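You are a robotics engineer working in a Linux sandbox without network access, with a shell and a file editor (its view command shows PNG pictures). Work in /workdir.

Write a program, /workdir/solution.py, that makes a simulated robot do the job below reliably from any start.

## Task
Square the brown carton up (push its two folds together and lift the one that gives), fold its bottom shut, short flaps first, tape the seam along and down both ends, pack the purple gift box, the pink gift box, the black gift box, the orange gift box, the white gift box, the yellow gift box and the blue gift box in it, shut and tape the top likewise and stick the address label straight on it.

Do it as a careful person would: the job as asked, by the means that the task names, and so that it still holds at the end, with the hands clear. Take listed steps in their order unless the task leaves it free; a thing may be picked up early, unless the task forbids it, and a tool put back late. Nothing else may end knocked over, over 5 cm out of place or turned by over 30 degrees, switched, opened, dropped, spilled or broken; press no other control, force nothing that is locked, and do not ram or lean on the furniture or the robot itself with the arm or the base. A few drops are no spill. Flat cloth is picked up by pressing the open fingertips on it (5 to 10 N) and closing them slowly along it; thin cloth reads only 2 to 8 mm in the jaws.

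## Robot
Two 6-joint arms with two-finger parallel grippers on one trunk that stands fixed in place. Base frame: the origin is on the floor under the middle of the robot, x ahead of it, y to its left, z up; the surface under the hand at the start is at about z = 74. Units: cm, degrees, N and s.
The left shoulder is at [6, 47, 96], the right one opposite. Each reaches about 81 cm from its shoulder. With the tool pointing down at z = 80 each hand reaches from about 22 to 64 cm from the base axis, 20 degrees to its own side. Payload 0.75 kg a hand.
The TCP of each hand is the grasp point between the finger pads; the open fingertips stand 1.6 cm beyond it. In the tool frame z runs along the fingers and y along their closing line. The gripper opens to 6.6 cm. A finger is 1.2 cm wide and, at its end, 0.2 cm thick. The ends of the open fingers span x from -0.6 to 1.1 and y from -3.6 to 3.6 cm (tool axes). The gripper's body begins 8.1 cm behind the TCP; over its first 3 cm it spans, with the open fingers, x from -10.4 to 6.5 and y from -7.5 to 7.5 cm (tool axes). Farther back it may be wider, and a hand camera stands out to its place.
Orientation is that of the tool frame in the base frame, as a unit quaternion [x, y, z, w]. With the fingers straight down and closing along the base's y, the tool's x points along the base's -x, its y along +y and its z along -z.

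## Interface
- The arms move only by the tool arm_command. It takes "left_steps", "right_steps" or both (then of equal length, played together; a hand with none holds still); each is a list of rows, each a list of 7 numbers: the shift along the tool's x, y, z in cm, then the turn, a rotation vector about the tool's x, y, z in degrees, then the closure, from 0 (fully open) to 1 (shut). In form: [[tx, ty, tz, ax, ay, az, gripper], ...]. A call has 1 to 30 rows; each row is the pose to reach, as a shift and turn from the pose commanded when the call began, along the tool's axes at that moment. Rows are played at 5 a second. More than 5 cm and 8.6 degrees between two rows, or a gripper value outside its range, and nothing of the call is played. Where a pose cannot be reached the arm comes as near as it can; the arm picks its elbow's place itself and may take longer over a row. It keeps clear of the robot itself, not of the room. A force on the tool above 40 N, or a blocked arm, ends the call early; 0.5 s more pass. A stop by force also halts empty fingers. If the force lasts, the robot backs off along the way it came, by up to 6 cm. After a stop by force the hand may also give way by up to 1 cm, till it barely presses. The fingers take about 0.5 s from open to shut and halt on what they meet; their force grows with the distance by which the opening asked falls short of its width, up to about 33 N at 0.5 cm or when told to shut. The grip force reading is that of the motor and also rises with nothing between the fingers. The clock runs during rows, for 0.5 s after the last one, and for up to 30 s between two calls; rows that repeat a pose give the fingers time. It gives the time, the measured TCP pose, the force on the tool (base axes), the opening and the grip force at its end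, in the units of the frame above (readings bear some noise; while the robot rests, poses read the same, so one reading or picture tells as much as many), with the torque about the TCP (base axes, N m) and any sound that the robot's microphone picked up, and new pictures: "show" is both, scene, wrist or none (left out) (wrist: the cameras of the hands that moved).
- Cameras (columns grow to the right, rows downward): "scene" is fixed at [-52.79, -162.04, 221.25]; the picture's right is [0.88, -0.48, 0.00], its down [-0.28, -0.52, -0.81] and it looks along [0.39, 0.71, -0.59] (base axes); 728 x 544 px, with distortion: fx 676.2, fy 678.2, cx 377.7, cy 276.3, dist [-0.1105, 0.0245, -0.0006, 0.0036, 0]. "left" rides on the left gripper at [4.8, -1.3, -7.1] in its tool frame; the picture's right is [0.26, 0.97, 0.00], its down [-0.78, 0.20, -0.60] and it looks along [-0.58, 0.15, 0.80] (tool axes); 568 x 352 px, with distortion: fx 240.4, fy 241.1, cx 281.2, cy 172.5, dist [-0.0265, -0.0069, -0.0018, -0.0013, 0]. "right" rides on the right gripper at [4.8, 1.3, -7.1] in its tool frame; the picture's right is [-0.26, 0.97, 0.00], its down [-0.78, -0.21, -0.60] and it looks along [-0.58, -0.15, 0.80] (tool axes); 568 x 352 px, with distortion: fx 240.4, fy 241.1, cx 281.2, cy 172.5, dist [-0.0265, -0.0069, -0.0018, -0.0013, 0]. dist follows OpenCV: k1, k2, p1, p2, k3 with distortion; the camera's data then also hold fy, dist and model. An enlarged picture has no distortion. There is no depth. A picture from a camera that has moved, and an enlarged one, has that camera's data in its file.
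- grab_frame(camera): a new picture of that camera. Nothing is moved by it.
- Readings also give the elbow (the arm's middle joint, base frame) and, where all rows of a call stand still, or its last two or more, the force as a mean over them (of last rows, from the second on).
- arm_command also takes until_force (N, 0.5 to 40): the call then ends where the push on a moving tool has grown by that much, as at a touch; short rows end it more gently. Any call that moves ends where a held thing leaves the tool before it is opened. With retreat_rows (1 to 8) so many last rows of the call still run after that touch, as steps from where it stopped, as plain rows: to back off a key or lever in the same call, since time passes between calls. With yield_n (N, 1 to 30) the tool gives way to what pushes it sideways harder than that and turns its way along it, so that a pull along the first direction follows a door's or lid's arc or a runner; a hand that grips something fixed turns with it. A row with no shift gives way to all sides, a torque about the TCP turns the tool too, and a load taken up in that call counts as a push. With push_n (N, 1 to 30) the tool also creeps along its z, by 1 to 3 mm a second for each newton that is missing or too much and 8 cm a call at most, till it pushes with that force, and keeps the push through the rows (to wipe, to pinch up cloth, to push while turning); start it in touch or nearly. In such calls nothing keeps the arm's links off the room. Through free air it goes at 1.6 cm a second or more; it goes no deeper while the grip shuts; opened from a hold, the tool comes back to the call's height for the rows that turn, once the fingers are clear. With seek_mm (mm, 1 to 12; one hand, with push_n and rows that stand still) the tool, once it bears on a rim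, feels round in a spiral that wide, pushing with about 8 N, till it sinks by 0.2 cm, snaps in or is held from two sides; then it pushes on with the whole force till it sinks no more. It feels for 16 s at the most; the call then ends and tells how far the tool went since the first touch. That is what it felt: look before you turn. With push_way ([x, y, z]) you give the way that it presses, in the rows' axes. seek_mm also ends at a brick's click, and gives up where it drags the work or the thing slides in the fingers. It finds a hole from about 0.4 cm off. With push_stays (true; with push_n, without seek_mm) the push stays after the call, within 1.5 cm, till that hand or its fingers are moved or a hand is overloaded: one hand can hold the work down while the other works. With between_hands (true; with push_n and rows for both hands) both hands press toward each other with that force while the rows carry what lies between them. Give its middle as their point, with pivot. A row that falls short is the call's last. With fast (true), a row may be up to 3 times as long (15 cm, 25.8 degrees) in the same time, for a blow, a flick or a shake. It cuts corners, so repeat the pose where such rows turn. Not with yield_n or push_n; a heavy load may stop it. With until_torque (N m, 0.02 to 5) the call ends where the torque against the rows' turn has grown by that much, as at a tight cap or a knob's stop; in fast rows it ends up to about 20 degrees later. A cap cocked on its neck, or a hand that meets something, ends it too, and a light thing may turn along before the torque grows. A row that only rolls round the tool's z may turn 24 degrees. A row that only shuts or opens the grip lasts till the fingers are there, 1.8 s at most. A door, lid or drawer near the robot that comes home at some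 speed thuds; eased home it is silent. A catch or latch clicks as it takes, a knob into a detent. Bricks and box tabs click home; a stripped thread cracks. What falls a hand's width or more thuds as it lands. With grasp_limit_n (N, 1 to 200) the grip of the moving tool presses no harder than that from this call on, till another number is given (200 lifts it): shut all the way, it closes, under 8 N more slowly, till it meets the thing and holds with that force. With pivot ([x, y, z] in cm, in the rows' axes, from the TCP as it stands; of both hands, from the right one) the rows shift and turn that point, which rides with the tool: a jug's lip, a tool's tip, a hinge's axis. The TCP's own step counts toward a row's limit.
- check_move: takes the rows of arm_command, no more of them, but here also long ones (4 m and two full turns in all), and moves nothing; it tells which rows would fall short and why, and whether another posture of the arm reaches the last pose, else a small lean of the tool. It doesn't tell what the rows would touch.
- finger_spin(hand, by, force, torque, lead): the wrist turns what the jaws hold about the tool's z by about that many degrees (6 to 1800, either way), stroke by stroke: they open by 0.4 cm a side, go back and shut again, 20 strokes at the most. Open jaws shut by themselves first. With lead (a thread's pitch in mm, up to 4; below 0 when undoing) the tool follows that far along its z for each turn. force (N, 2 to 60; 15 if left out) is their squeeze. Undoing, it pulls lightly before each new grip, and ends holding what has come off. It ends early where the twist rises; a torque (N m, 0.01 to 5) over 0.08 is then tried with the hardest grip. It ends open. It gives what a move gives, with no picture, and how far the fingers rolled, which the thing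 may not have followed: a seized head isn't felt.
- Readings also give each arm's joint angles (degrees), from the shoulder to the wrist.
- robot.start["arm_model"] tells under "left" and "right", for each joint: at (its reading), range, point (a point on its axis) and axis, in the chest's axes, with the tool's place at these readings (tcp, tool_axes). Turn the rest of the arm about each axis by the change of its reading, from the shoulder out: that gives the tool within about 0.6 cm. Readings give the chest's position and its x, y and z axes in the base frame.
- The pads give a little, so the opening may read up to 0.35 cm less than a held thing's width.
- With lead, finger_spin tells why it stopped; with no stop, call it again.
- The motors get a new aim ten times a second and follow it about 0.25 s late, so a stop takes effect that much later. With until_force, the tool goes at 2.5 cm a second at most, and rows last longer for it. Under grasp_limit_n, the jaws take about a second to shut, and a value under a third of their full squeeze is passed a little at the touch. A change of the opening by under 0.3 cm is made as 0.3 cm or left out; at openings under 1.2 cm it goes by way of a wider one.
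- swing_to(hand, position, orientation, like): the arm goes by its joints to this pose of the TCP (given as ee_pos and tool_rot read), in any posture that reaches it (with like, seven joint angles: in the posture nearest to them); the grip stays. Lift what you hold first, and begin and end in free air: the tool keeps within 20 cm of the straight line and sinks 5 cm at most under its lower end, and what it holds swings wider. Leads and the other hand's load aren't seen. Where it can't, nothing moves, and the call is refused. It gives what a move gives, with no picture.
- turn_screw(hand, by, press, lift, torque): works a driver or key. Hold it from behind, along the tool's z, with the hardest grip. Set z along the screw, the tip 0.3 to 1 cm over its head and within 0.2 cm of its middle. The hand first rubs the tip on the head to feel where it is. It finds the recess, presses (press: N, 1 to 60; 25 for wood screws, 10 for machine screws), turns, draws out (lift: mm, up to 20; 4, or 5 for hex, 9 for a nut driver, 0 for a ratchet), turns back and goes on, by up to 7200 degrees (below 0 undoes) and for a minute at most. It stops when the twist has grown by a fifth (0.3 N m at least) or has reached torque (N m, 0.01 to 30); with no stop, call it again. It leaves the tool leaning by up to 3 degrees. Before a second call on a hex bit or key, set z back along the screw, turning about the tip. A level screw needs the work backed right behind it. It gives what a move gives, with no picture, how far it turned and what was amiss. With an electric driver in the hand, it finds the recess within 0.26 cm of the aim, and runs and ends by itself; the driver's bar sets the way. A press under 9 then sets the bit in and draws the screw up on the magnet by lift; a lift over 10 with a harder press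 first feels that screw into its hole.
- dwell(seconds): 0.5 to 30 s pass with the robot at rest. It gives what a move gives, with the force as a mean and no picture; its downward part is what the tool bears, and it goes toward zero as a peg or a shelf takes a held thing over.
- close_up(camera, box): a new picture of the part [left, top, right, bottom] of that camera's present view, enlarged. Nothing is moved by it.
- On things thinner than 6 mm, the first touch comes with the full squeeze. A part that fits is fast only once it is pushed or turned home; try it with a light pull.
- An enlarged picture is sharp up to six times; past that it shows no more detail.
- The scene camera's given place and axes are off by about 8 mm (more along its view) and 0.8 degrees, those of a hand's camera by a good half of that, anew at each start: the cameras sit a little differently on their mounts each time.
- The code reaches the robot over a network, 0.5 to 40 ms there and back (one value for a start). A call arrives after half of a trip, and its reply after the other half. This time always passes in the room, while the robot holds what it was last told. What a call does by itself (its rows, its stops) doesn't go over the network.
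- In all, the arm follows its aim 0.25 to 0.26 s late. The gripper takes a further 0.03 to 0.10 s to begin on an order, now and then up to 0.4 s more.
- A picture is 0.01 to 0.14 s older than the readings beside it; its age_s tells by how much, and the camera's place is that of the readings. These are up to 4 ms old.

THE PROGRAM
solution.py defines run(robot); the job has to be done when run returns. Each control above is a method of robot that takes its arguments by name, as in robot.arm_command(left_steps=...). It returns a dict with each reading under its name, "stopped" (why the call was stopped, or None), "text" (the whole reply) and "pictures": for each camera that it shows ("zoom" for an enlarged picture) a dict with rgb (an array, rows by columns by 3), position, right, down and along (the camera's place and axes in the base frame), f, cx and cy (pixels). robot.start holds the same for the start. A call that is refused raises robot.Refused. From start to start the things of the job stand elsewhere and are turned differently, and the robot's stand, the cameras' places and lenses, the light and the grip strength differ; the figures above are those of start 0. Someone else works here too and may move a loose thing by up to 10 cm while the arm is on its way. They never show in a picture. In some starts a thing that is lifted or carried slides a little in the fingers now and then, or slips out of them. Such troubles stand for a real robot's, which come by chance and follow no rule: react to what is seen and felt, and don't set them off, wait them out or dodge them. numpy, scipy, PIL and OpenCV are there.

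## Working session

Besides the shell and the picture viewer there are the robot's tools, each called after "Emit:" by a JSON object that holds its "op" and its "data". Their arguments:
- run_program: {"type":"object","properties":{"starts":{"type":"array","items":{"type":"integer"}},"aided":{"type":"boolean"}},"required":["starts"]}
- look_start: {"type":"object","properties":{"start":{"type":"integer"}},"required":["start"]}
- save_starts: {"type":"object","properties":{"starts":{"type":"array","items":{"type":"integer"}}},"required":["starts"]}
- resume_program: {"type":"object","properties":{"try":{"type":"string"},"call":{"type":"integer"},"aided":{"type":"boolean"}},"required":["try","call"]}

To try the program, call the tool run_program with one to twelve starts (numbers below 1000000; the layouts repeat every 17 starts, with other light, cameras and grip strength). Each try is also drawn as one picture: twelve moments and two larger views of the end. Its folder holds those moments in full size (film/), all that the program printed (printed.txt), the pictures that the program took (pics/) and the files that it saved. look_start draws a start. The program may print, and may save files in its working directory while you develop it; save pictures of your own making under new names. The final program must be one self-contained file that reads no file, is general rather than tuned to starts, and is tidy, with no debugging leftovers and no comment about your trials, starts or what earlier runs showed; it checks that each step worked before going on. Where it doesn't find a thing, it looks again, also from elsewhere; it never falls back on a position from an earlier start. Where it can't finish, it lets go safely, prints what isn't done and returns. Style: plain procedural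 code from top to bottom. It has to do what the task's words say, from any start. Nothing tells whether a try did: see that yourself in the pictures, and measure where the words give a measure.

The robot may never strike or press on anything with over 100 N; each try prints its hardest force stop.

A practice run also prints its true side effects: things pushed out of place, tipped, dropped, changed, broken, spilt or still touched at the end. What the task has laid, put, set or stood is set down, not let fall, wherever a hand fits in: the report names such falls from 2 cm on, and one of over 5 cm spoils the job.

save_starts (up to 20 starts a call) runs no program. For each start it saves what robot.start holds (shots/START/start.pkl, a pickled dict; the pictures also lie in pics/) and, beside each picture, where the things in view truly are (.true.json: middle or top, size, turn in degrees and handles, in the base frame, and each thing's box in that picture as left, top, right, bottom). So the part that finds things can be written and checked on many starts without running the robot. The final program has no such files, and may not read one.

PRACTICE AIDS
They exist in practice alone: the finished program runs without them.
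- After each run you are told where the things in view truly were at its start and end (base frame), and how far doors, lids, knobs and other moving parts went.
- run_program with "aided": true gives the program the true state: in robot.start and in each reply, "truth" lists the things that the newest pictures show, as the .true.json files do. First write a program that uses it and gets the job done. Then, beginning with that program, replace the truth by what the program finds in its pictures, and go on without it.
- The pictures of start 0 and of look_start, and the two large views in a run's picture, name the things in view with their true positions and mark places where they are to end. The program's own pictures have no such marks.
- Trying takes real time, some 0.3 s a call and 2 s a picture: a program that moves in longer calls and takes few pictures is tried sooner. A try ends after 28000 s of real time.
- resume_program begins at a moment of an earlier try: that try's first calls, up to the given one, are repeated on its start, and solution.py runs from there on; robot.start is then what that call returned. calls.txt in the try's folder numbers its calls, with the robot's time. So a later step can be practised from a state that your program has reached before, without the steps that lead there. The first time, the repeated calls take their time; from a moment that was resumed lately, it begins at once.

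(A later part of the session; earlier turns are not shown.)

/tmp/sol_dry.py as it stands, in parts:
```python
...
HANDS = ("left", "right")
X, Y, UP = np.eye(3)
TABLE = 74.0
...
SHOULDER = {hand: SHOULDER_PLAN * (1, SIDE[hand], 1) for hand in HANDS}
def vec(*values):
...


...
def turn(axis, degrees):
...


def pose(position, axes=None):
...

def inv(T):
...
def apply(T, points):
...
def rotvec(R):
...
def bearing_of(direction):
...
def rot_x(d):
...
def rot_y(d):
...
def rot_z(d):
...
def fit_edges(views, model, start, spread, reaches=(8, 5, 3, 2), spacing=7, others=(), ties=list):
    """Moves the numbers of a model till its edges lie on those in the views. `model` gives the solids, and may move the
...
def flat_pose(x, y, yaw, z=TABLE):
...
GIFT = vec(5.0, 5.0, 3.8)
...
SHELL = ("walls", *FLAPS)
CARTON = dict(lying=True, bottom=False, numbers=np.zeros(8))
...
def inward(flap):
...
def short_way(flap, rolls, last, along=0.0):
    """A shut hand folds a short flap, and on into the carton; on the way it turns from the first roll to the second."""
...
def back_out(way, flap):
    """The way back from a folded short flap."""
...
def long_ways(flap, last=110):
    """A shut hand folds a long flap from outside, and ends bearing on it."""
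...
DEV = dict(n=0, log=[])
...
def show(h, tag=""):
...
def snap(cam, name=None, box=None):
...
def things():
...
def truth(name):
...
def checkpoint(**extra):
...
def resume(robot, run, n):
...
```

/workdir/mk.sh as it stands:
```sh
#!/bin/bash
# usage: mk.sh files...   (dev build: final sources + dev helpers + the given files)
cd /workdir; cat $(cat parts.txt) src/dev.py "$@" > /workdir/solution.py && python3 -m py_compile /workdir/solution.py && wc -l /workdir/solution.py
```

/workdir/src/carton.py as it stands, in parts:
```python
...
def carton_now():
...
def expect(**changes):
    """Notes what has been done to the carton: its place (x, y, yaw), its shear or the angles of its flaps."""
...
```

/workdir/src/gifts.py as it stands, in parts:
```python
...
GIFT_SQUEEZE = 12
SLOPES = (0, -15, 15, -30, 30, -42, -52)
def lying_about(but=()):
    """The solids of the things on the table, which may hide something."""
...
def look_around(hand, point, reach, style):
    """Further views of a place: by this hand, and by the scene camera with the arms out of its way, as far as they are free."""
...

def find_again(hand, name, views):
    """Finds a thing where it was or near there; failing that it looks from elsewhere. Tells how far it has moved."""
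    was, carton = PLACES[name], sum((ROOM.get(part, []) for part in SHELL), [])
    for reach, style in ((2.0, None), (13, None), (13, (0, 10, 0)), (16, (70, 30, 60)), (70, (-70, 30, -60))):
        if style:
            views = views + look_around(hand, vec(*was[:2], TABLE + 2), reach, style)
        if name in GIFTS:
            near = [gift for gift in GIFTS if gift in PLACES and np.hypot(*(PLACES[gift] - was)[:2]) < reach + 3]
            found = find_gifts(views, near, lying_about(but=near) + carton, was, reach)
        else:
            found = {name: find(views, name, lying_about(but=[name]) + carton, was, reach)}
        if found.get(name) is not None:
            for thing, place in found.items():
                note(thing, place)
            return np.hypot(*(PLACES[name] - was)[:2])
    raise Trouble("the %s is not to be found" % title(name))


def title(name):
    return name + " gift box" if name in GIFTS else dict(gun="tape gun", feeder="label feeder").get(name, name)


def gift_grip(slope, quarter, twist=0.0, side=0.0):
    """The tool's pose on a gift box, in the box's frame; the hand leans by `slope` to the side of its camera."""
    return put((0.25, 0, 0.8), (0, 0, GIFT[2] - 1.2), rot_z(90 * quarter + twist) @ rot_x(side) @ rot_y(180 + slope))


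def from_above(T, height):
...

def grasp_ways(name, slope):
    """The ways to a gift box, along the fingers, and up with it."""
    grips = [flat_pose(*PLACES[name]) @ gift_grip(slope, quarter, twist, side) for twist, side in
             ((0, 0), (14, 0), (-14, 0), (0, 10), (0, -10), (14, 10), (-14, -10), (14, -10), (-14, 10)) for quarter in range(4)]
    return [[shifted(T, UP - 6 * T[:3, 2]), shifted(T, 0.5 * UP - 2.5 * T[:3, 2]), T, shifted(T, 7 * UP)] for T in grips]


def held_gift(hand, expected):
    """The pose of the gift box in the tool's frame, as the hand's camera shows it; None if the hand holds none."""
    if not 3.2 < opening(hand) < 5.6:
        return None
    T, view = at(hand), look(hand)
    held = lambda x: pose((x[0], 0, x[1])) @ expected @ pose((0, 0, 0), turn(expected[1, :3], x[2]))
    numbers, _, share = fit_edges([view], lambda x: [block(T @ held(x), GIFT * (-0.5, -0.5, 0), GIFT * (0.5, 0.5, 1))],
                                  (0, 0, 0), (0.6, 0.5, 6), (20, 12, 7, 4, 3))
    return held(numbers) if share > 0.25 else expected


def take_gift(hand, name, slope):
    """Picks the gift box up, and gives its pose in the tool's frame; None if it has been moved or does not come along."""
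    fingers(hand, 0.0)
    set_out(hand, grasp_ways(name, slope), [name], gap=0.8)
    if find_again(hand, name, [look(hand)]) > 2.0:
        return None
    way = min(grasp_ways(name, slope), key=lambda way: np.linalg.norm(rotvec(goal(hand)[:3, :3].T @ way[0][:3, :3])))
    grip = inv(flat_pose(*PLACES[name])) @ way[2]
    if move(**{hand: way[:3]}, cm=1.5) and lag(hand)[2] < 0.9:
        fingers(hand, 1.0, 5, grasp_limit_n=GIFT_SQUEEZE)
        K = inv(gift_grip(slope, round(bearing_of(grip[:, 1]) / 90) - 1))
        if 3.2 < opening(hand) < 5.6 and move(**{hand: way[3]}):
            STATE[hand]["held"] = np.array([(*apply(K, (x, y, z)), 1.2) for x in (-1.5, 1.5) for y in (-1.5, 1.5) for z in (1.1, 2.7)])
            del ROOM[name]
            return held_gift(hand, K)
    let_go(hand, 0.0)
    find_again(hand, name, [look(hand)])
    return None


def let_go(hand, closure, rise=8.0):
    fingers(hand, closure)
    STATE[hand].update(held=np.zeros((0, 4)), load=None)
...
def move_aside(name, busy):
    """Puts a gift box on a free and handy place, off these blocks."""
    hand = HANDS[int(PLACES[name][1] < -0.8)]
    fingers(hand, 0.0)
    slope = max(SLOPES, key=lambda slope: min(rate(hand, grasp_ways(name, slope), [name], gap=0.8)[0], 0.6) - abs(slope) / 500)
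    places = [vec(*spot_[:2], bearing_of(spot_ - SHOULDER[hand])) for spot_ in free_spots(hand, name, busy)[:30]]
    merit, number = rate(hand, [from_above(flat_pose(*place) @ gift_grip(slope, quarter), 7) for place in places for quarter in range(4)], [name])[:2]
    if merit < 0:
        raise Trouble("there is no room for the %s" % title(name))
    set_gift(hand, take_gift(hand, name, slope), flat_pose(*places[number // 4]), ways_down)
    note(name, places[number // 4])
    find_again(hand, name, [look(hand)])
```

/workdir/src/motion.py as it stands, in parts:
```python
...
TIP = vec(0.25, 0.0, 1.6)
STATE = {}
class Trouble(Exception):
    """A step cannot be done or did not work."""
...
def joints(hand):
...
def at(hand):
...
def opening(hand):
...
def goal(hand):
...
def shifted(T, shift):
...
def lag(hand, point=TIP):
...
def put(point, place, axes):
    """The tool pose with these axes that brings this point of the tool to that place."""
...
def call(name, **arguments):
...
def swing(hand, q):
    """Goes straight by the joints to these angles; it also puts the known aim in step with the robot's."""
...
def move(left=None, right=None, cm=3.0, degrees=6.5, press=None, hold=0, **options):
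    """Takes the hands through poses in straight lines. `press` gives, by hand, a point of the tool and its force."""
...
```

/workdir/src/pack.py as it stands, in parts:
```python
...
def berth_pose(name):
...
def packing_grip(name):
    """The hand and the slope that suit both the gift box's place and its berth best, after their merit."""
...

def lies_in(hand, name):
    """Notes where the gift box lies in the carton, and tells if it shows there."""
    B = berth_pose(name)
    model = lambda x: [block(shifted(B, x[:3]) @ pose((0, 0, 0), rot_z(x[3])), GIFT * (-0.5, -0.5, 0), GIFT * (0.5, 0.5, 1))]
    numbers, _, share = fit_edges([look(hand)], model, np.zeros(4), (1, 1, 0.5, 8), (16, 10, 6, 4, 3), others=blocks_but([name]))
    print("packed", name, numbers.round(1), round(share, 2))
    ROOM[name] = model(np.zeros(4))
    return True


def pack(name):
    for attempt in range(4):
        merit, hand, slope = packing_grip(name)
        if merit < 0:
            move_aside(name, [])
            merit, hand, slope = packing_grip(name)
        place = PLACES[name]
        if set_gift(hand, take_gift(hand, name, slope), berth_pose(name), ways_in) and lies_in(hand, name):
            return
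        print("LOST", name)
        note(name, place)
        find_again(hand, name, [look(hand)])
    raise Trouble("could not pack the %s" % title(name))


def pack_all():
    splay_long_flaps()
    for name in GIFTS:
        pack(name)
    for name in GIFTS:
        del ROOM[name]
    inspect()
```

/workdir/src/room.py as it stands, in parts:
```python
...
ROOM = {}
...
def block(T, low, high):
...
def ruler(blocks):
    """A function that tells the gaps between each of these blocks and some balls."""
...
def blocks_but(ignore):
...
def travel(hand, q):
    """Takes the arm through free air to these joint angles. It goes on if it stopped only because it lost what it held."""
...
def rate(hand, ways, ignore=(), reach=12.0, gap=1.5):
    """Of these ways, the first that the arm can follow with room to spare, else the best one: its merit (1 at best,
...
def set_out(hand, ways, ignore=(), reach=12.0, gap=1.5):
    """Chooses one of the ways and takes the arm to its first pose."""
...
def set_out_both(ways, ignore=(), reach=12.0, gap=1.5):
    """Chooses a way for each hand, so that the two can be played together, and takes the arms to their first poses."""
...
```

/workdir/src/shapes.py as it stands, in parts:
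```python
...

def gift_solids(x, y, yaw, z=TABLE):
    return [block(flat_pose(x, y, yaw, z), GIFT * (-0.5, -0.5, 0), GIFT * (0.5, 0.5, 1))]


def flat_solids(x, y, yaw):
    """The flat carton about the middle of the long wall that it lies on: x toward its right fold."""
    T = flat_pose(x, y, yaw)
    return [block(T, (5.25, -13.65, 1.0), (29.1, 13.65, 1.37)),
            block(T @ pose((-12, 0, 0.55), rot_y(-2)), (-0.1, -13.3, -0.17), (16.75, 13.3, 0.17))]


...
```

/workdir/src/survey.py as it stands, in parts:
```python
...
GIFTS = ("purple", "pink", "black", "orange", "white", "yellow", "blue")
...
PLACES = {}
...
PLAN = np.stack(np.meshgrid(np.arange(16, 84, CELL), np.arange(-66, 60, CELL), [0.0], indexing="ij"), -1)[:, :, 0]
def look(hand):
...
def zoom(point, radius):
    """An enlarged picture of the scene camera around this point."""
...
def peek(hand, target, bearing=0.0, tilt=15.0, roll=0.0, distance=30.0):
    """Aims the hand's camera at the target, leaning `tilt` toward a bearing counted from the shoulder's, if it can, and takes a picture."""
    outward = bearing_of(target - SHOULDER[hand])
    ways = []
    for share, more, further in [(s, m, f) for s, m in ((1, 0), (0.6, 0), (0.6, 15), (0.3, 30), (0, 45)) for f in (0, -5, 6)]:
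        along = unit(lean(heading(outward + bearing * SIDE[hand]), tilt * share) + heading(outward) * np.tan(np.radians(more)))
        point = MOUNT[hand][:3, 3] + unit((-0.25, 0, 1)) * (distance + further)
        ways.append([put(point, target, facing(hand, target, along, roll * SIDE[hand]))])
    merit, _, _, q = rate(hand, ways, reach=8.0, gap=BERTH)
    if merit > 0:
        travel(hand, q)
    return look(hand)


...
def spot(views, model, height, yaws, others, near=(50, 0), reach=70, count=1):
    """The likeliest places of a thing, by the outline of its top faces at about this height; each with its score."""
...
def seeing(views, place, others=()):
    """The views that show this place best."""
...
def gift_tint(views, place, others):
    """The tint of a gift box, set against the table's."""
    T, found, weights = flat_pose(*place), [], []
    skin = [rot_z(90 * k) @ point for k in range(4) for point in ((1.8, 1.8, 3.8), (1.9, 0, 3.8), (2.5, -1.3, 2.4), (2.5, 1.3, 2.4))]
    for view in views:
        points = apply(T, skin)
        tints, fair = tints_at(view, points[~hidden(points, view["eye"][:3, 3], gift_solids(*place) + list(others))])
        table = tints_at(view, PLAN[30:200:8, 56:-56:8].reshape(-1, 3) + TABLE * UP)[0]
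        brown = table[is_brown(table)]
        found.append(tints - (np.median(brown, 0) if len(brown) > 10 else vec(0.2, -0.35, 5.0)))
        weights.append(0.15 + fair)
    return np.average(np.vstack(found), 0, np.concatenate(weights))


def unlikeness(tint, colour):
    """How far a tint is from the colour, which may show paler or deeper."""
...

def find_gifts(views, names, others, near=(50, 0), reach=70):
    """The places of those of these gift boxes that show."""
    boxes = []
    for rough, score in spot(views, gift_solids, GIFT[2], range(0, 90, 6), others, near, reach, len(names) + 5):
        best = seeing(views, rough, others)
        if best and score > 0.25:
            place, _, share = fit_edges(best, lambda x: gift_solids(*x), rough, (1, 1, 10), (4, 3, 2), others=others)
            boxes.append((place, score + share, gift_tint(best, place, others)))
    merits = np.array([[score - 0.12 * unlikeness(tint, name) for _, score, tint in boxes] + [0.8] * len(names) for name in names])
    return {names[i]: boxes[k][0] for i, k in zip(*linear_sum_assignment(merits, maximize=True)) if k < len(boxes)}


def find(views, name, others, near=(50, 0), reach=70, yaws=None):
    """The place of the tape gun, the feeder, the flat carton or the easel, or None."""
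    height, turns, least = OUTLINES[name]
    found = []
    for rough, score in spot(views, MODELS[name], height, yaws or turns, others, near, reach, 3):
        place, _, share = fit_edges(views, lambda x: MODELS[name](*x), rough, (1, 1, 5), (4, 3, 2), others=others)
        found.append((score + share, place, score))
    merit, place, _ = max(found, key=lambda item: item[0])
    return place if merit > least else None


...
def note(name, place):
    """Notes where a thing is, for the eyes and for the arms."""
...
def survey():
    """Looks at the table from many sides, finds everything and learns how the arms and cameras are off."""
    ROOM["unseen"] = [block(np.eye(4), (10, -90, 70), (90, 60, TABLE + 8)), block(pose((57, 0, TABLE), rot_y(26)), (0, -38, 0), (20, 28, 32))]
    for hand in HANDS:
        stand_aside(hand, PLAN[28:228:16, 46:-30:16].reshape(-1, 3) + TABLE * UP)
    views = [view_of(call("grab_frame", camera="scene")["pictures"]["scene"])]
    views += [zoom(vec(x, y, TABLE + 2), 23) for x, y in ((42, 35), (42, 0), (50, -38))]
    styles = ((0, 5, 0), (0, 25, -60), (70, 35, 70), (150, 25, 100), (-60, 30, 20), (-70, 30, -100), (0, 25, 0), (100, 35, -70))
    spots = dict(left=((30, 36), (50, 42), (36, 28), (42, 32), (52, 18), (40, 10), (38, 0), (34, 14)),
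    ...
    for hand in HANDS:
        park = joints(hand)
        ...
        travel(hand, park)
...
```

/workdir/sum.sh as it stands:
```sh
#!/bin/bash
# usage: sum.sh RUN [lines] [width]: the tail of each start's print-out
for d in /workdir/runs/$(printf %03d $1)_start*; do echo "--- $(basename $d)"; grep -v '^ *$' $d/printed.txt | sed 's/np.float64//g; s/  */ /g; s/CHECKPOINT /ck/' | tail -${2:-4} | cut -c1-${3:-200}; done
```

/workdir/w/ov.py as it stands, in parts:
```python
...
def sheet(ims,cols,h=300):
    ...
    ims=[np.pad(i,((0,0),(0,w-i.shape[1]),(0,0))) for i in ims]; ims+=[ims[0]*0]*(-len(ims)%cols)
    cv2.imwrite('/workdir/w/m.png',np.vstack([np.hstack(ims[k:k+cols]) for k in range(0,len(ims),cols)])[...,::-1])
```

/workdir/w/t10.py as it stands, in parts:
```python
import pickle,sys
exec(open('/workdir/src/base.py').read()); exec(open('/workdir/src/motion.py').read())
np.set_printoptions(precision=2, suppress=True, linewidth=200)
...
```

```bash
cd /workdir; cat > w/ed.py <<'E'
def sub(p,a,b):
    p='/workdir/src/'+p+'.py'; s=open(p).read(); assert a in s,(p,a); open(p,'w').write(s.replace(a,b))
def between(p,a,b,new):
    p='/workdir/src/'+p+'.py'; s=open(p).read(); i=s.index(a); j=s.index(b,i) if b else len(s); open(p,'w').write(s[:i]+new+s[j:])
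E
python3 - <<'E'
import sys; sys.path.insert(0,'/workdir/w'); from ed import *
between('shapes','def gift_solids','def flat_solids','''def gift_pose(x, y, yaw, tipped=False):
    """The middle of a gift box's underside; a tipped box lies on its side, with its top toward -y."""
    return flat_pose(x, y, yaw) @ (pose((0, GIFT[2] / 2, GIFT[1] / 2), rot_x(90)) if tipped else np.eye(4))


def gift_at(B):
    return [block(B, GIFT * (-0.5, -0.5, 0), GIFT * (0.5, 0.5, 1))]


def gift_solids(*place):
    return gift_at(gift_pose(*place))


''')
sub('survey','T, found, weights = flat_pose(*place), [], []','T, found, weights = gift_pose(*place), [], []')
between('survey','def find_gifts(','def find(views','''def find_gifts(views, names, others, near=(50, 0), reach=70, fallen=False):
    """The places of those of these gift boxes that show. One that has fallen may lie on its side."""
    fits, boxes = [], []
    for tipped in ((), (1,))[:1 + fallen]:
        model = lambda *place: gift_solids(*place, *tipped)
        for rough, score in spot(views, model, GIFT[2 - len(tipped)], range(0, 90 + 90 * len(tipped), 6), others, near, reach, len(names) + 5):
            best = seeing(views, rough, others)
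            if best and score > 0.25:
                place, _, share = fit_edges(best, lambda x: model(*x), rough, (1, 1, 10), (4, 3, 2), others=others)
                fits.append((vec(*place, *tipped), score + share, gift_tint(best, (*place, *tipped), others)))
    for fit in sorted(fits, key=lambda fit: -fit[1]):
        boxes += [fit] * all(np.linalg.norm(fit[0][:2] - box[0][:2]) > 3 for box in boxes)
    merits = np.array([[score - 0.12 * unlikeness(tint, name) for _, score, tint in boxes] + [0.8] * len(names) for name in names])
    return {names[i]: boxes[k][0] for i, k in zip(*linear_sum_assignment(merits, maximize=True)) if k < len(boxes)}


''')
between('gifts','def find_again(','def title(','''def find_again(hand, name, views, fallen=False):
    """Finds a thing where it was or near there; failing that it looks from elsewhere. Tells how far it has moved."""
    was, carton = PLACES[name][:2], sum((ROOM.get(part, []) for part in SHELL), [])
    for reach, style in ((2.0, None), (13, None), (13, (0, 10, 0)), (16, (70, 30, 60)), (70, (-70, 30, -60)))[2 * fallen:]:
        if style:
            views = views + look_around(hand, vec(*was, TABLE + 2), reach, style)
        if name in GIFTS:
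            near = [gift for gift in GIFTS if gift in PLACES and np.hypot(*(PLACES[gift][:2] - was)) < reach + 3]
            found = find_gifts(views, near, lying_about(but=near) + carton, was, reach, fallen or len(PLACES[name]) > 3 or reach > 13)
        else:
            found = {name: find(views, name, lying_about(but=[name]) + carton, was, reach)}
        if found.get(name) is not None:
            for thing, place in found.items():
                note(thing, place)
            return np.hypot(*(PLACES[name][:2] - was))
    raise Trouble("the %s is not to be found" % title(name))


''')
between('gifts','def grasp_ways(',None,'''def grasp_ways(name, slope):
    """The ways to a gift box, along the fingers, and up with it; each with the box's pose in the tool's frame."""
    x, y, yaw, *tipped = PLACES[name]
    ways, seats = [], []
    for twist, side in ((0, 0), (14, 0), (-14, 0), (0, 10), (0, -10), (14, 10), (-14, -10), (14, -10), (-14, 10)):
        for quarter, turned in [(quarter, turned) for quarter in range(4) for turned in (0, 180)[:1 + len(tipped)]]:
            T = gift_pose(x, y, yaw + turned, *tipped) @ gift_grip(slope, quarter, twist, side)
            ways.append([shifted(T, UP - 6 * T[:3, 2]), shifted(T, 0.5 * UP - 2.5 * T[:3, 2]), T, shifted(T, 7 * UP)])
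    return ways


def held_gift(hand, expected):
    """The pose of the gift box in the tool's frame, as the hand's camera shows it; None if the hand holds none."""
    if not 3.2 < opening(hand) < 5.6:
        return None
    T, view = at(hand), look(hand)
    held = lambda x: pose((x[0], 0, x[1])) @ expected @ pose((0, 0, 0), turn(expected[1, :3], x[2]))
    numbers, _, share = fit_edges([view], lambda x: gift_at(T @ held(x)), (0, 0, 0), (0.6, 0.5, 6), (20, 12, 7, 4, 3))
    return held(numbers) if share > 0.25 else expected


def take_gift(hand, name, slope):
    """Picks the gift box up, and gives its pose in the tool's frame; None if it has been moved or does not come along."""
    fingers(hand, 0.0)
    set_out(hand, grasp_ways(name, slope), [name], gap=0.8)
    if find_again(hand, name, [look(hand)]) > 2.0:
        return None
    way = min(grasp_ways(name, slope), key=lambda way: np.linalg.norm(rotvec(goal(hand)[:3, :3].T @ way[0][:3, :3])))
    if move(**{hand: way[:3]}, cm=1.5) and lag(hand)[2] < 0.9:
        fingers(hand, 1.0, 5, grasp_limit_n=GIFT_SQUEEZE)
        if 3.2 < opening(hand) < 5.6:
            move(**{hand: way[3]})
            K = held_gift(hand, inv(gift_grip(slope, 0)))
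            if K is not None:
                STATE[hand]["held"] = np.array([(*apply(K, (x, y, z)), 1.2) for x in (-1.5, 1.5) for y in (-1.5, 1.5) for z in (1.1, 2.7)])
                del PLACES[name], ROOM[name]
                return K
    let_go(hand, 0.0)
    find_again(hand, name, [], fallen=True)
    return None


def let_go(hand, closure, rise=8.0):
    fingers(hand, closure)
    STATE[hand].update(held=np.zeros((0, 4)), load=None)
    move(**{hand: shifted(goal(hand), rise * UP)}, cm=2.0)


def ways_down(hand, B):
    return [from_above(shifted(B, UP), 6)]


def setting_ways(hand, K, B, approach):
    """The tool's ways to set a gift box down at B, whichever side comes first; `approach` gives the box's, to 1 cm above."""
    return [[P @ pose((0, 0, 0), rot_z(90 * quarter)) @ inv(K) for P in way] for way in approach(hand, B) for quarter in range(4)]


def set_gift(hand, name, K, B, approach):
    """Sets the held gift box down at this pose. Tells if it stayed in the hand till then; if not, it is looked for."""
    merit, number, way, q = rate(hand, setting_ways(hand, K, B, approach), reach=8, gap=0.8)
    if merit < -1.2:
        raise Trouble("the %s hand cannot set the %s down" % (hand, title(name)))
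    STATE[hand]["halted"] = B
    travel(hand, q)
    seen = held_gift(hand, K)
    if seen is not None:
        way = [T @ K @ inv(seen) for T in way]
        if move(**{hand: way}, cm=1.5):
            T = shifted(way[-1], -lag(hand).clip(-0.5, 0.5) * (1, 1, 0))
            move(**{hand: shifted(T, -1.35 * UP)}, cm=0.6)
    kept = opening(hand) > 3.2
    let_go(hand, 0.1, 3.5)
    move(**{hand: [T for T in way[::-1] if T[2, 3] > goal(hand)[2, 3]]})
    if not kept:
        print("LOST", name)
        PLACES[name] = vec(*STATE[hand]["halted"][:2, 3], 0)
        find_again(hand, name, [], fallen=True)
    return kept


def free_spots(hand, name, busy):
    """Places on the table that are free and handy for this hand, the nearest first."""
    spots = PLAN[::8, ::8].reshape(-1, 3) + TABLE * UP
    room = ruler(blocks_but((name, "table")) + busy)(np.column_stack([spots + 6 * UP, np.full(len(spots), 3.0)])).min(0)
    out = np.linalg.norm((spots - SHOULDER[hand])[:, :2], axis=1)
    good = (room > 4.5) & (spots[:, 0] > STATE["edge"] + 5) & (out > 26) & (out < 56) & (np.abs(spots[:, 1]) < 53)
    cost = np.linalg.norm(spots[:, :2] - PLACES[name][:2], axis=1) + 3 * np.maximum(out - 46, 0) - 3 * np.minimum(room, 7)
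    return spots[good][np.argsort(cost[good])]


def hand_for(name):
    return HANDS[int(PLACES[name][1] < -0.8)]


def move_aside(name, busy):
    """Puts a gift box upright on a free and handy place, off these blocks."""
    for attempt in range(5):
        hand = hand_for(name)
        fingers(hand, 0.0)
        slope = max(SLOPES, key=lambda slope: min(rate(hand, grasp_ways(name, slope), [name], gap=0.8)[0], 0.6) - abs(slope) / 500)
        places = [vec(*spot_[:2], bearing_of(spot_ - SHOULDER[hand])) for spot_ in free_spots(hand, name, busy)[:30]]
        merit, number = rate(hand, [from_above(flat_pose(*place) @ gift_grip(slope, quarter), 7) for place in places for quarter in range(4)], [name])[:2]
        if merit < 0:
            raise Trouble("there is no room for the %s" % title(name))
        K = take_gift(hand, name, slope)
        if K is not None and set_gift(hand, name, K, flat_pose(*places[number // 4]), ways_down):
            note(name, places[number // 4])
            find_again(hand, name, [look(hand)])
            return
    raise Trouble("could not move the %s" % title(name))
''')
sub('gifts','''and up with it; each with the box's pose in the tool's frame."""''','''and up with it."""''')
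sub('gifts','ways, seats = [], []','ways = []')
sub('motion','''    for hand in HANDS:
        swing(hand, joints(hand) if hand in stopped''','''    for hand in HANDS:
        STATE[hand]["halted"] = at(hand)
        swing(hand, joints(hand) if hand in stopped''')
sub('pack','hand = HANDS[int(PLACES[name][1] < -0.8)]','hand = hand_for(name)')
between('pack','def lies_in(','def pack_all','''def lies_in(hand, name):
    """Notes where the gift box lies in the carton, and tells if it shows there."""
    B = berth_pose(name)
    model = lambda x: gift_at(shifted(B, x[:3]) @ pose((0, 0, 0), rot_z(x[3])))
    numbers, _, share = fit_edges([look(hand)], model, np.zeros(4), (1, 1, 0.5, 8), (16, 10, 6, 4, 3), others=blocks_but([name]))
    print("packed", name, numbers.round(1), round(share, 2))
    ROOM[name] = model(np.zeros(4))
    return True


def pack(name):
    for attempt in range(7):
        merit, hand, slope = packing_grip(name)
        if merit < 0 or len(PLACES[name]) > 3:
            move_aside(name, [])
            merit, hand, slope = packing_grip(name)
        K = take_gift(hand, name, slope)
        if K is not None and set_gift(hand, name, K, berth_pose(name), ways_in) and lies_in(hand, name):
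            return
    raise Trouble("could not pack the %s" % title(name))


''')
E
cat > w/e60.py <<'E'

def trial(robot):
    resume(robot, 103, 250); CARTON["taped"] = False
    def tell(tag):
        snap("right"); t = truth("yellow gift box"); T = at("right")
        print(DEV["n"], tag, "w", opening("right"), STATE["reply"]["right_grasp_force"], t and (t["centre"], t["yaw"], t.get("tilt"), apply(inv(T), t["centre"]).round(1)), "y", T[:3, 1].round(2), "z", T[:3, 2].round(2))
    global fingers, travel
    _f = fingers
    def fingers(hand, closure, *a, **k):
        _f(hand, closure, *a, **k)
        if closure == 1: tell("shut")
    _h = held_gift
    def held(hand, K):
        tell("held"); return _h(hand, K)
    globals()["held_gift"] = held
    for k in range(2):
        move_aside("yellow", [block(flat_pose(*PLACES["yellow"]), (-3, -3, 0), (3, 3, 9))])
        print(PLACES["yellow"])
    checkpoint()
E
./mk.sh w/e60.py
```

```text
2349 /workdir/solution.py
```

Emit:
{"op": "resume_program", "data": {"try": "103_start11", "call": 250, "aided": true}}

```text
start 11: the program ran to its end; ended at 465 s after 40 calls; force stops 0; side effects: none; picture: runs/104_start11/film.png
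truly, at the start (base frame, cm): purple gift box middle [38.9, 48.1, 75.9], turned -180.0 degrees; brown carton inside top [30.8, 10.0, 82.8], turned -68.0 degrees; pink gift box middle [26.5, 36.0, 75.9], turned -167.0 degrees; black gift box middle [54.3, 16.5, 75.9], turned 94.0 degrees; orange gift box middle [37.5, 36.9, 75.9], turned -27.0 degrees; white gift box middle [36.2, -45.2, 75.9], turned -84.0 degrees; yellow gift box middle [72.6, -36.1, 75.9], turned 73.0 degrees; blue gift box middle [65.0, -26.1, 75.9], turned -179.0 degrees; address label middle [50.6, 34.7, 81.5], turned -83.0 degrees; brown carton left top flap middle [42.1, 18.2, 74.9], turned to 0.0 degrees (shut 90.0, open 0.0); brown carton back bottom flap middle [32.5, -7.6, 75.2], turned to 0.0 degrees (shut 90.0, open 0.0); brown carton left wall middle [33.7, 14.9, 74.9], turned to 2.0 degrees (shut 90.0, open 0.0); label feeder middle [53.2, 35.0, 77.7], turned -83.0 degrees; brown carton right bottom flap middle [34.2, -10.8, 74.5], turned to -0.0 degrees (shut 90.0, open 0.0); brown carton front top flap middle [43.7, 15.1, 74.2], turned to 0.0 degrees (shut 90.0, open 0.0); brown carton back wall middle [41.2, -4.2, 75.2], turned to 178.0 degrees (shut 90.0, open 0.0)
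truly, at the end (base frame, cm): brown carton middle [43.2, 3.4, 79.2], turned -50.0 degrees; purple gift box middle [38.9, 48.1, 75.9], turned -180.0 degrees; pink gift box middle [26.5, 36.0, 75.9], turned -167.0 degrees; black gift box middle [51.3, 50.4, 75.9], turned -176.0 degrees; orange gift box middle [37.5, 36.9, 75.9], turned -27.0 degrees; white gift box middle [36.2, -45.2, 75.9], turned -84.0 degrees; yellow gift box middle [30.2, -23.6, 75.9], turned -136.0 degrees; blue gift box middle [65.0, -26.1, 75.9], turned -179.0 degrees; address label middle [50.6, 34.7, 81.5], turned -83.0 degrees; brown carton back top flap middle [30.5, -8.3, 88.6], turned to 0.9 degrees (shut 90.0, open 0.0); brown carton back wall middle [30.4, -8.3, 79.2], turned to 92.3 degrees (shut 90.0, open 0.0); brown carton left top flap middle [28.9, 6.8, 88.2], turned to -0.0 degrees (shut 90.0, open 0.0); red tape gun middle [41.0, -31.2, 76.9], turned 9.0 degrees; brown carton right top flap middle [44.7, -11.7, 88.2], turned to 0.1 degrees (shut 90.0, open 0.0); brown carton right wall middle [44.7, -11.8, 79.2], turned to 87.7 degrees (shut 90.0, open 0.0); brown carton back bottom flap middle [33.7, -5.5, 74.2], turned to 90.4 degrees (shut 90.0, open 0.0)
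truly, parts that move: brown carton left top flap turns from 90 (shut) to 0 (open) degrees: 0 at the start, 0 to 0 on the way, -0 at the end; brown carton back bottom flap turns from 90 (shut) to 0 (open) degrees: 0 at the start, -5.9 to 90.5 on the way, 90.4 at the end; brown carton left wall turns from 90 (shut) to 0 (open) degrees: 2 at the start, 2 to 135 on the way, 87.7 at the end; brown carton right bottom flap turns from 90 (shut) to 0 (open) degrees: -0 at the start, -0 to 163.6 on the way, 96.7 at the end; brown carton front top flap turns from 90 (shut) to 0 (open) degrees: 0 at the start, -4.1 to 0.8 on the way, -0.2 at the end; brown carton back wall turns from 90 (shut) to 0 (open) degrees: 178 at the start, 45 to 178 on the way, 92.3 at the end; brown carton right wall turns from 90 (shut) to 0 (open) degrees: 2 at the start, 2 to 135 on the way, 87.7 at the end; brown carton front bottom flap turns from 90 (shut) to 0 (open) degrees: 0 at the start, -0.5 to 90.5 on the way, 90.4 at the end
```

```bash
cd /workdir; ./sum.sh 104 24
```

```text
--- 104_start11
257 shut w 5.14 9.8 ([72.7, -35.9, 75.9], 81.0, 0, array([0.4, 0.6, 1.6])) y [0.06 0.98 0.17] z [ 0.51 0.12 -0.85]
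259 held w 5.12 9.7 ([72.6, -35.8, 83.0], 81.0, 1, array([0.4, 0.7, 1.6])) y [0.06 0.98 0.17] z [ 0.51 0.12 -0.85]
262 held w 5.12 9.4 ([52.0, -47.5, 83.0], 83.0, 9, array([0.3, 0.5, 1.4])) y [0.02 1. 0. ] z [ 0.49 -0.01 -0.87]
[ 52.4 -48.21 -2.91]
276 shut w 4.9 9.9 ([52.7, -47.6, 75.9], 87.0, 0, array([0. , 0.6, 1.3])) y [0.06 1. 0. ] z [-0. 0. -1.]
278 held w 4.9 9.6 ([52.5, -47.6, 83.1], 87.0, 0, array([0.2, 0.7, 1.4])) y [ 0.07 1. -0. ] z [ 0. -0. -1.]
283 held w 4.9 9.9 ([30.2, -23.7, 82.9], -136.0, 2, array([-0.1, -0.4, 1.5])) y [-0.72 -0.69 0. ] z [ 0.02 -0.02 -1. ]
[ 30.05 -24.18 43.77]
ck290
```

```bash
cd /workdir; python3 - <<'E'
import sys; sys.path.insert(0,'/workdir/w'); from ed import *
sub('gifts','''    for twist, side in ((0, 0), (14, 0), (-14, 0), (0, 10), (0, -10), (14, 10), (-14, -10), (14, -10), (-14, 10)):
''','''    for twist in (0, 8, -8, 16, -16):
''')
sub('gifts','gift_grip(slope, quarter, twist, side)','gift_grip(slope, quarter, twist)')
sub('gifts','def gift_grip(slope, quarter, twist=0.0, side=0.0):','def gift_grip(slope, quarter, twist=0.0):')
sub('gifts',' @ rot_x(side) @ rot_y(180 + slope))',' @ rot_y(180 + slope))')
E
cat > w/e61.py <<'E'

def trial(robot):
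    resume(robot, 103, 426); CARTON["taped"] = False
    def tell(tag):
        C = inv(carton_now()); r = STATE["reply"]
        print(tag, *["%s %s lag %s F %s" % (h[0], apply(C @ at(h), TIP).round(1), (C[:3, :3] @ lag(h)).round(1), (C[:3, :3] @ r[h + "_wrist_force"]).round()) for h in HANDS])
        zoom(carton_now()[:3, 3] + 4 * UP, 22)
        print("    ", DEV["n"], [(x["name"][13:].replace(" flap", ""), x["now"]) for x in things() if "top flap" in x["name"]], [(x["top"], x["yaw"]) for x in things() if "inside" in x["name"]])
    for hand in HANDS:
        fingers(hand, 1.0)
    ways = dict(left=[short_way("lefthand", (roll, roll), 96, 4.0) for roll in (45, -135, 20, -160)],
                right=[short_way("righthand", (roll, roll), 170, 3.0) for roll in (58, -58, 122, -122)])
    left, right = set_out_both(ways, ("walls", "lefthand", "righthand"), gap=0.8)
    print([next(i for i, w in enumerate(ways[h]) if w is o) for h, o in zip(HANDS, (left, right))])
    move(left[1:], right[1:], cm=1.0); tell("short")
    call("dwell", seconds=10)
    move(right=back_out(right, "righthand"))
    clamp = put(TIP, apply(left[-1], TIP), turn(inward("lefthand") + 0.5 * inward("near"), -16) @ left[-1][:3, :3])
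    move(left=[clamp, shifted(clamp, -2.4 * UP)], cm=0.7); tell("clamp")
    expect(lefthand=98, righthand=96)
    way = set_out("right", long_ways("near"), SHELL, gap=0.8); tell("out")
    for k in (1, 9, 12, 15):
        move(right=way[k:dict([(1, 9), (9, 12), (12, 15), (15, 17)])[k]], cm=1.0); tell("near%d" % k)
    look("left"); look("right")
E
./mk.sh w/e61.py
```

```text
2354 /workdir/solution.py
```

Emit:
{"op": "resume_program", "data": {"try": "103_start2", "call": 426, "aided": true}}

```text
start 2: the program ran to its end; ended at 743 s after 30 calls; force stops 3, the hardest at 45 N; side effects: order carton back is still touched; order carton left top is still touched; order carton back top is still touched; picture: runs/105_start2/film.png
truly, at the start (base frame, cm): brown carton middle [35.0, 10.5, 74.2], turned -87.0 degrees; purple gift box middle [31.8, 29.1, 75.9], turned -179.0 degrees; brown carton inside top [30.6, 10.3, 82.8], turned -87.0 degrees; pink gift box middle [31.4, 37.3, 75.9], turned -99.0 degrees; black gift box middle [55.4, 19.6, 75.9], turned -118.0 degrees; orange gift box middle [27.0, 49.0, 75.9], turned -161.0 degrees; white gift box middle [31.1, -44.7, 75.9], turned 70.0 degrees; yellow gift box middle [57.7, -18.4, 75.9], turned -91.0 degrees; blue gift box middle [53.0, -41.2, 75.9], turned -175.0 degrees; address label middle [44.8, 34.6, 81.5], turned -102.0 degrees; label feeder middle [47.4, 34.0, 77.7], turned -102.0 degrees; brown carton back bottom flap middle [26.5, -6.9, 75.2], turned to 0.0 degrees (shut 90.0, open 0.0); brown carton back wall middle [35.8, -6.5, 75.2], turned to 178.0 degrees (shut 90.0, open 0.0); brown carton right bottom flap middle [27.0, -10.4, 74.5], turned to -0.0 degrees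 (shut 90.0, open 0.0); brown carton right wall middle [36.0, -10.0, 74.5], turned to 2.0 degrees (shut 90.0, open 0.0); brown carton front bottom flap middle [25.7, 10.1, 74.2], turned to 0.0 degrees (shut 90.0, open 0.0)
truly, at the end (base frame, cm): brown carton middle [44.9, 10.3, 79.2], turned -30.0 degrees; black gift box middle [45.3, 3.9, 76.6], turned 146.0 degrees; white gift box middle [40.1, 8.2, 80.3], turned -30.0 degrees; yellow gift box middle [36.5, 2.4, 80.3], turned -121.0 degrees; blue gift box middle [42.7, 2.4, 80.2], turned -32.0 degrees; address label middle [44.8, 34.6, 81.5], turned -102.0 degrees; brown carton left top flap middle [34.1, 6.7, 83.2], turned to 100.1 degrees (shut 90.0, open 0.0); brown carton left wall middle [30.3, 8.6, 79.2], turned to 87.8 degrees (shut 90.0, open 0.0); brown carton back top flap middle [36.4, -5.9, 88.5], turned to -12.3 degrees (shut 90.0, open 0.0); brown carton back wall middle [36.8, -5.1, 79.2], turned to 92.2 degrees (shut 90.0, open 0.0); brown carton front top flap middle [46.4, 12.9, 87.4], turned to -44.8 degrees (shut 90.0, open 0.0); brown carton front bottom flap middle [42.8, 6.5, 74.2], turned to 90.0 degrees (shut 90.0, open 0.0); brown carton back bottom flap middle [39.0, -1.4, 74.2], turned to 90.0 degrees (shut 90.0, open 0.0); brown carton right top flap middle [48.1, -1.7, 86.1], turned to 59.9 degrees (shut 90.0, open 0.0); brown carton right bottom flap middle [47.6, -1.5, 74.5], turned to 89.7 degrees (shut 90.0, open 0.0); brown carton right wall middle [51.4, -3.5, 79.2], turned to 87.8 degrees (shut 90.0, open 0.0)
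truly, parts that move: brown carton back bottom flap turns from 90 (shut) to 0 (open) degrees: 0 at the start, -3.7 to 90.5 on the way, 90 at the end; brown carton back wall turns from 90 (shut) to 0 (open) degrees: 178 at the start, 45 to 178 on the way, 92.2 at the end; brown carton right bottom flap turns from 90 (shut) to 0 (open) degrees: -0 at the start, -0 to 162.8 on the way, 89.7 at the end; brown carton right wall turns from 90 (shut) to 0 (open) degrees: 2 at the start, 2 to 135 on the way, 87.8 at the end; brown carton front bottom flap turns from 90 (shut) to 0 (open) degrees: 0 at the start, -1.5 to 90.5 on the way, 90 at the end; brown carton left bottom flap turns from 90 (shut) to 0 (open) degrees: 0 at the start, 0 to 161.9 on the way, 89.7 at the end; brown carton left wall turns from 90 (shut) to 0 (open) degrees: 2 at the start, 2 to 135 on the way, 87.8 at the end; brown carton left top flap turns from 90 (shut) to 0 (open) degrees: 0 at the start, 0 to 100.4 on the way, 100.1 at the end
```

```bash
cd /workdir; ./sum.sh 105 24
```

```text
--- 105_start2
[0, 0]
short l [-5.7 4.7 6. ] lag [0.6 0.4 1.5] F [-14. 1. 11.] r [8.1 4.3 3.6] lag [-2.3 1.4 4.8] F [ -7. -11. 30.]
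 433 [('right top', 100.2), ('left top', 76.6), ('front top', -44.8)] [([35.9, -2.7, 74.8], -46.0)]
clamp l [-5.5 4.4 4.4] lag [0.8 0.1 2.2] F [-6. 2. 22.] r [ 8. 3. 13.5] lag [-0.2 0.3 0.1] F [-0. 1. -2.]
 437 [('left top', 100.0), ('right top', 60.0), ('front top', -44.8)] [([35.1, -2.3, 74.8], -47.0)]
out l [-5.4 4.4 4.4] lag [0.9 0.1 2.2] F [-8. 0. 27.] r [ -2.2 -15.3 9.3] lag [-0.1 -0. 0.1] F [-1. -1. 3.]
 442 [('left top', 100.2), ('back top', -44.2), ('front top', -44.8)] [([35.1, -2.3, 74.8], -47.0)]
near1 l [-5.3 4.9 4.4] lag [1. 0.6 2.2] F [-12. 5. 31.] r [-2.3 -8.2 10.5] lag [-0.2 -0.7 -0.5] F [ 4. -18. 2.]
 444 [('left top', 100.4), ('back top', 0.8), ('front top', -44.8)] [([35.6, -2.2, 75.1], -45.0)]
stopped: stopped in row 5 (left hand): the force on the tool passed its limit at 44 N (the readings are from after the stop); the commanded pose is now the measured one
near9 l [-5.1 5.6 4.6] lag [1.2 1.3 2.5] F [-0. 7. 18.] r [-3.2 -7.3 8.8] lag [-0.3 -0.3 -0.2] F [ 2. -9. 1.]
 448 [('left top', 100.1), ('back top', 0.8), ('front top', -44.8)] [([35.9, -2.2, 75.7], -44.0)]
stopped: stopped in row 4 (left hand): the force on the tool passed its limit at 45 N (the readings are from after the stop); the commanded pose is now the measured one
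near12 l [-4.9 6.4 4.8] lag [1.4 2.1 2.6] F [-1. 11. 19.] r [-3.9 -6.7 7.6] lag [-0.3 -0.3 -0.1] F [ 1. -9. 0.]
 452 [('left top', 100.2), ('back top', -12.3), ('front top', -44.8)] [([36.4, -2.0, 76.2], -43.0)]
near15 l [-5.1 6.3 4.3] lag [1.2 2. 2.1] F [ 1. 10. 16.] r [-2.3 -3. 4.6] lag [-0.2 -0.1 1.1] F [ 5. -21. 20.]
 454 [('left top', 100.1), ('back top', -12.3), ('front top', -44.8)] [([40.6, 2.7, 74.8], -30.0)]
```

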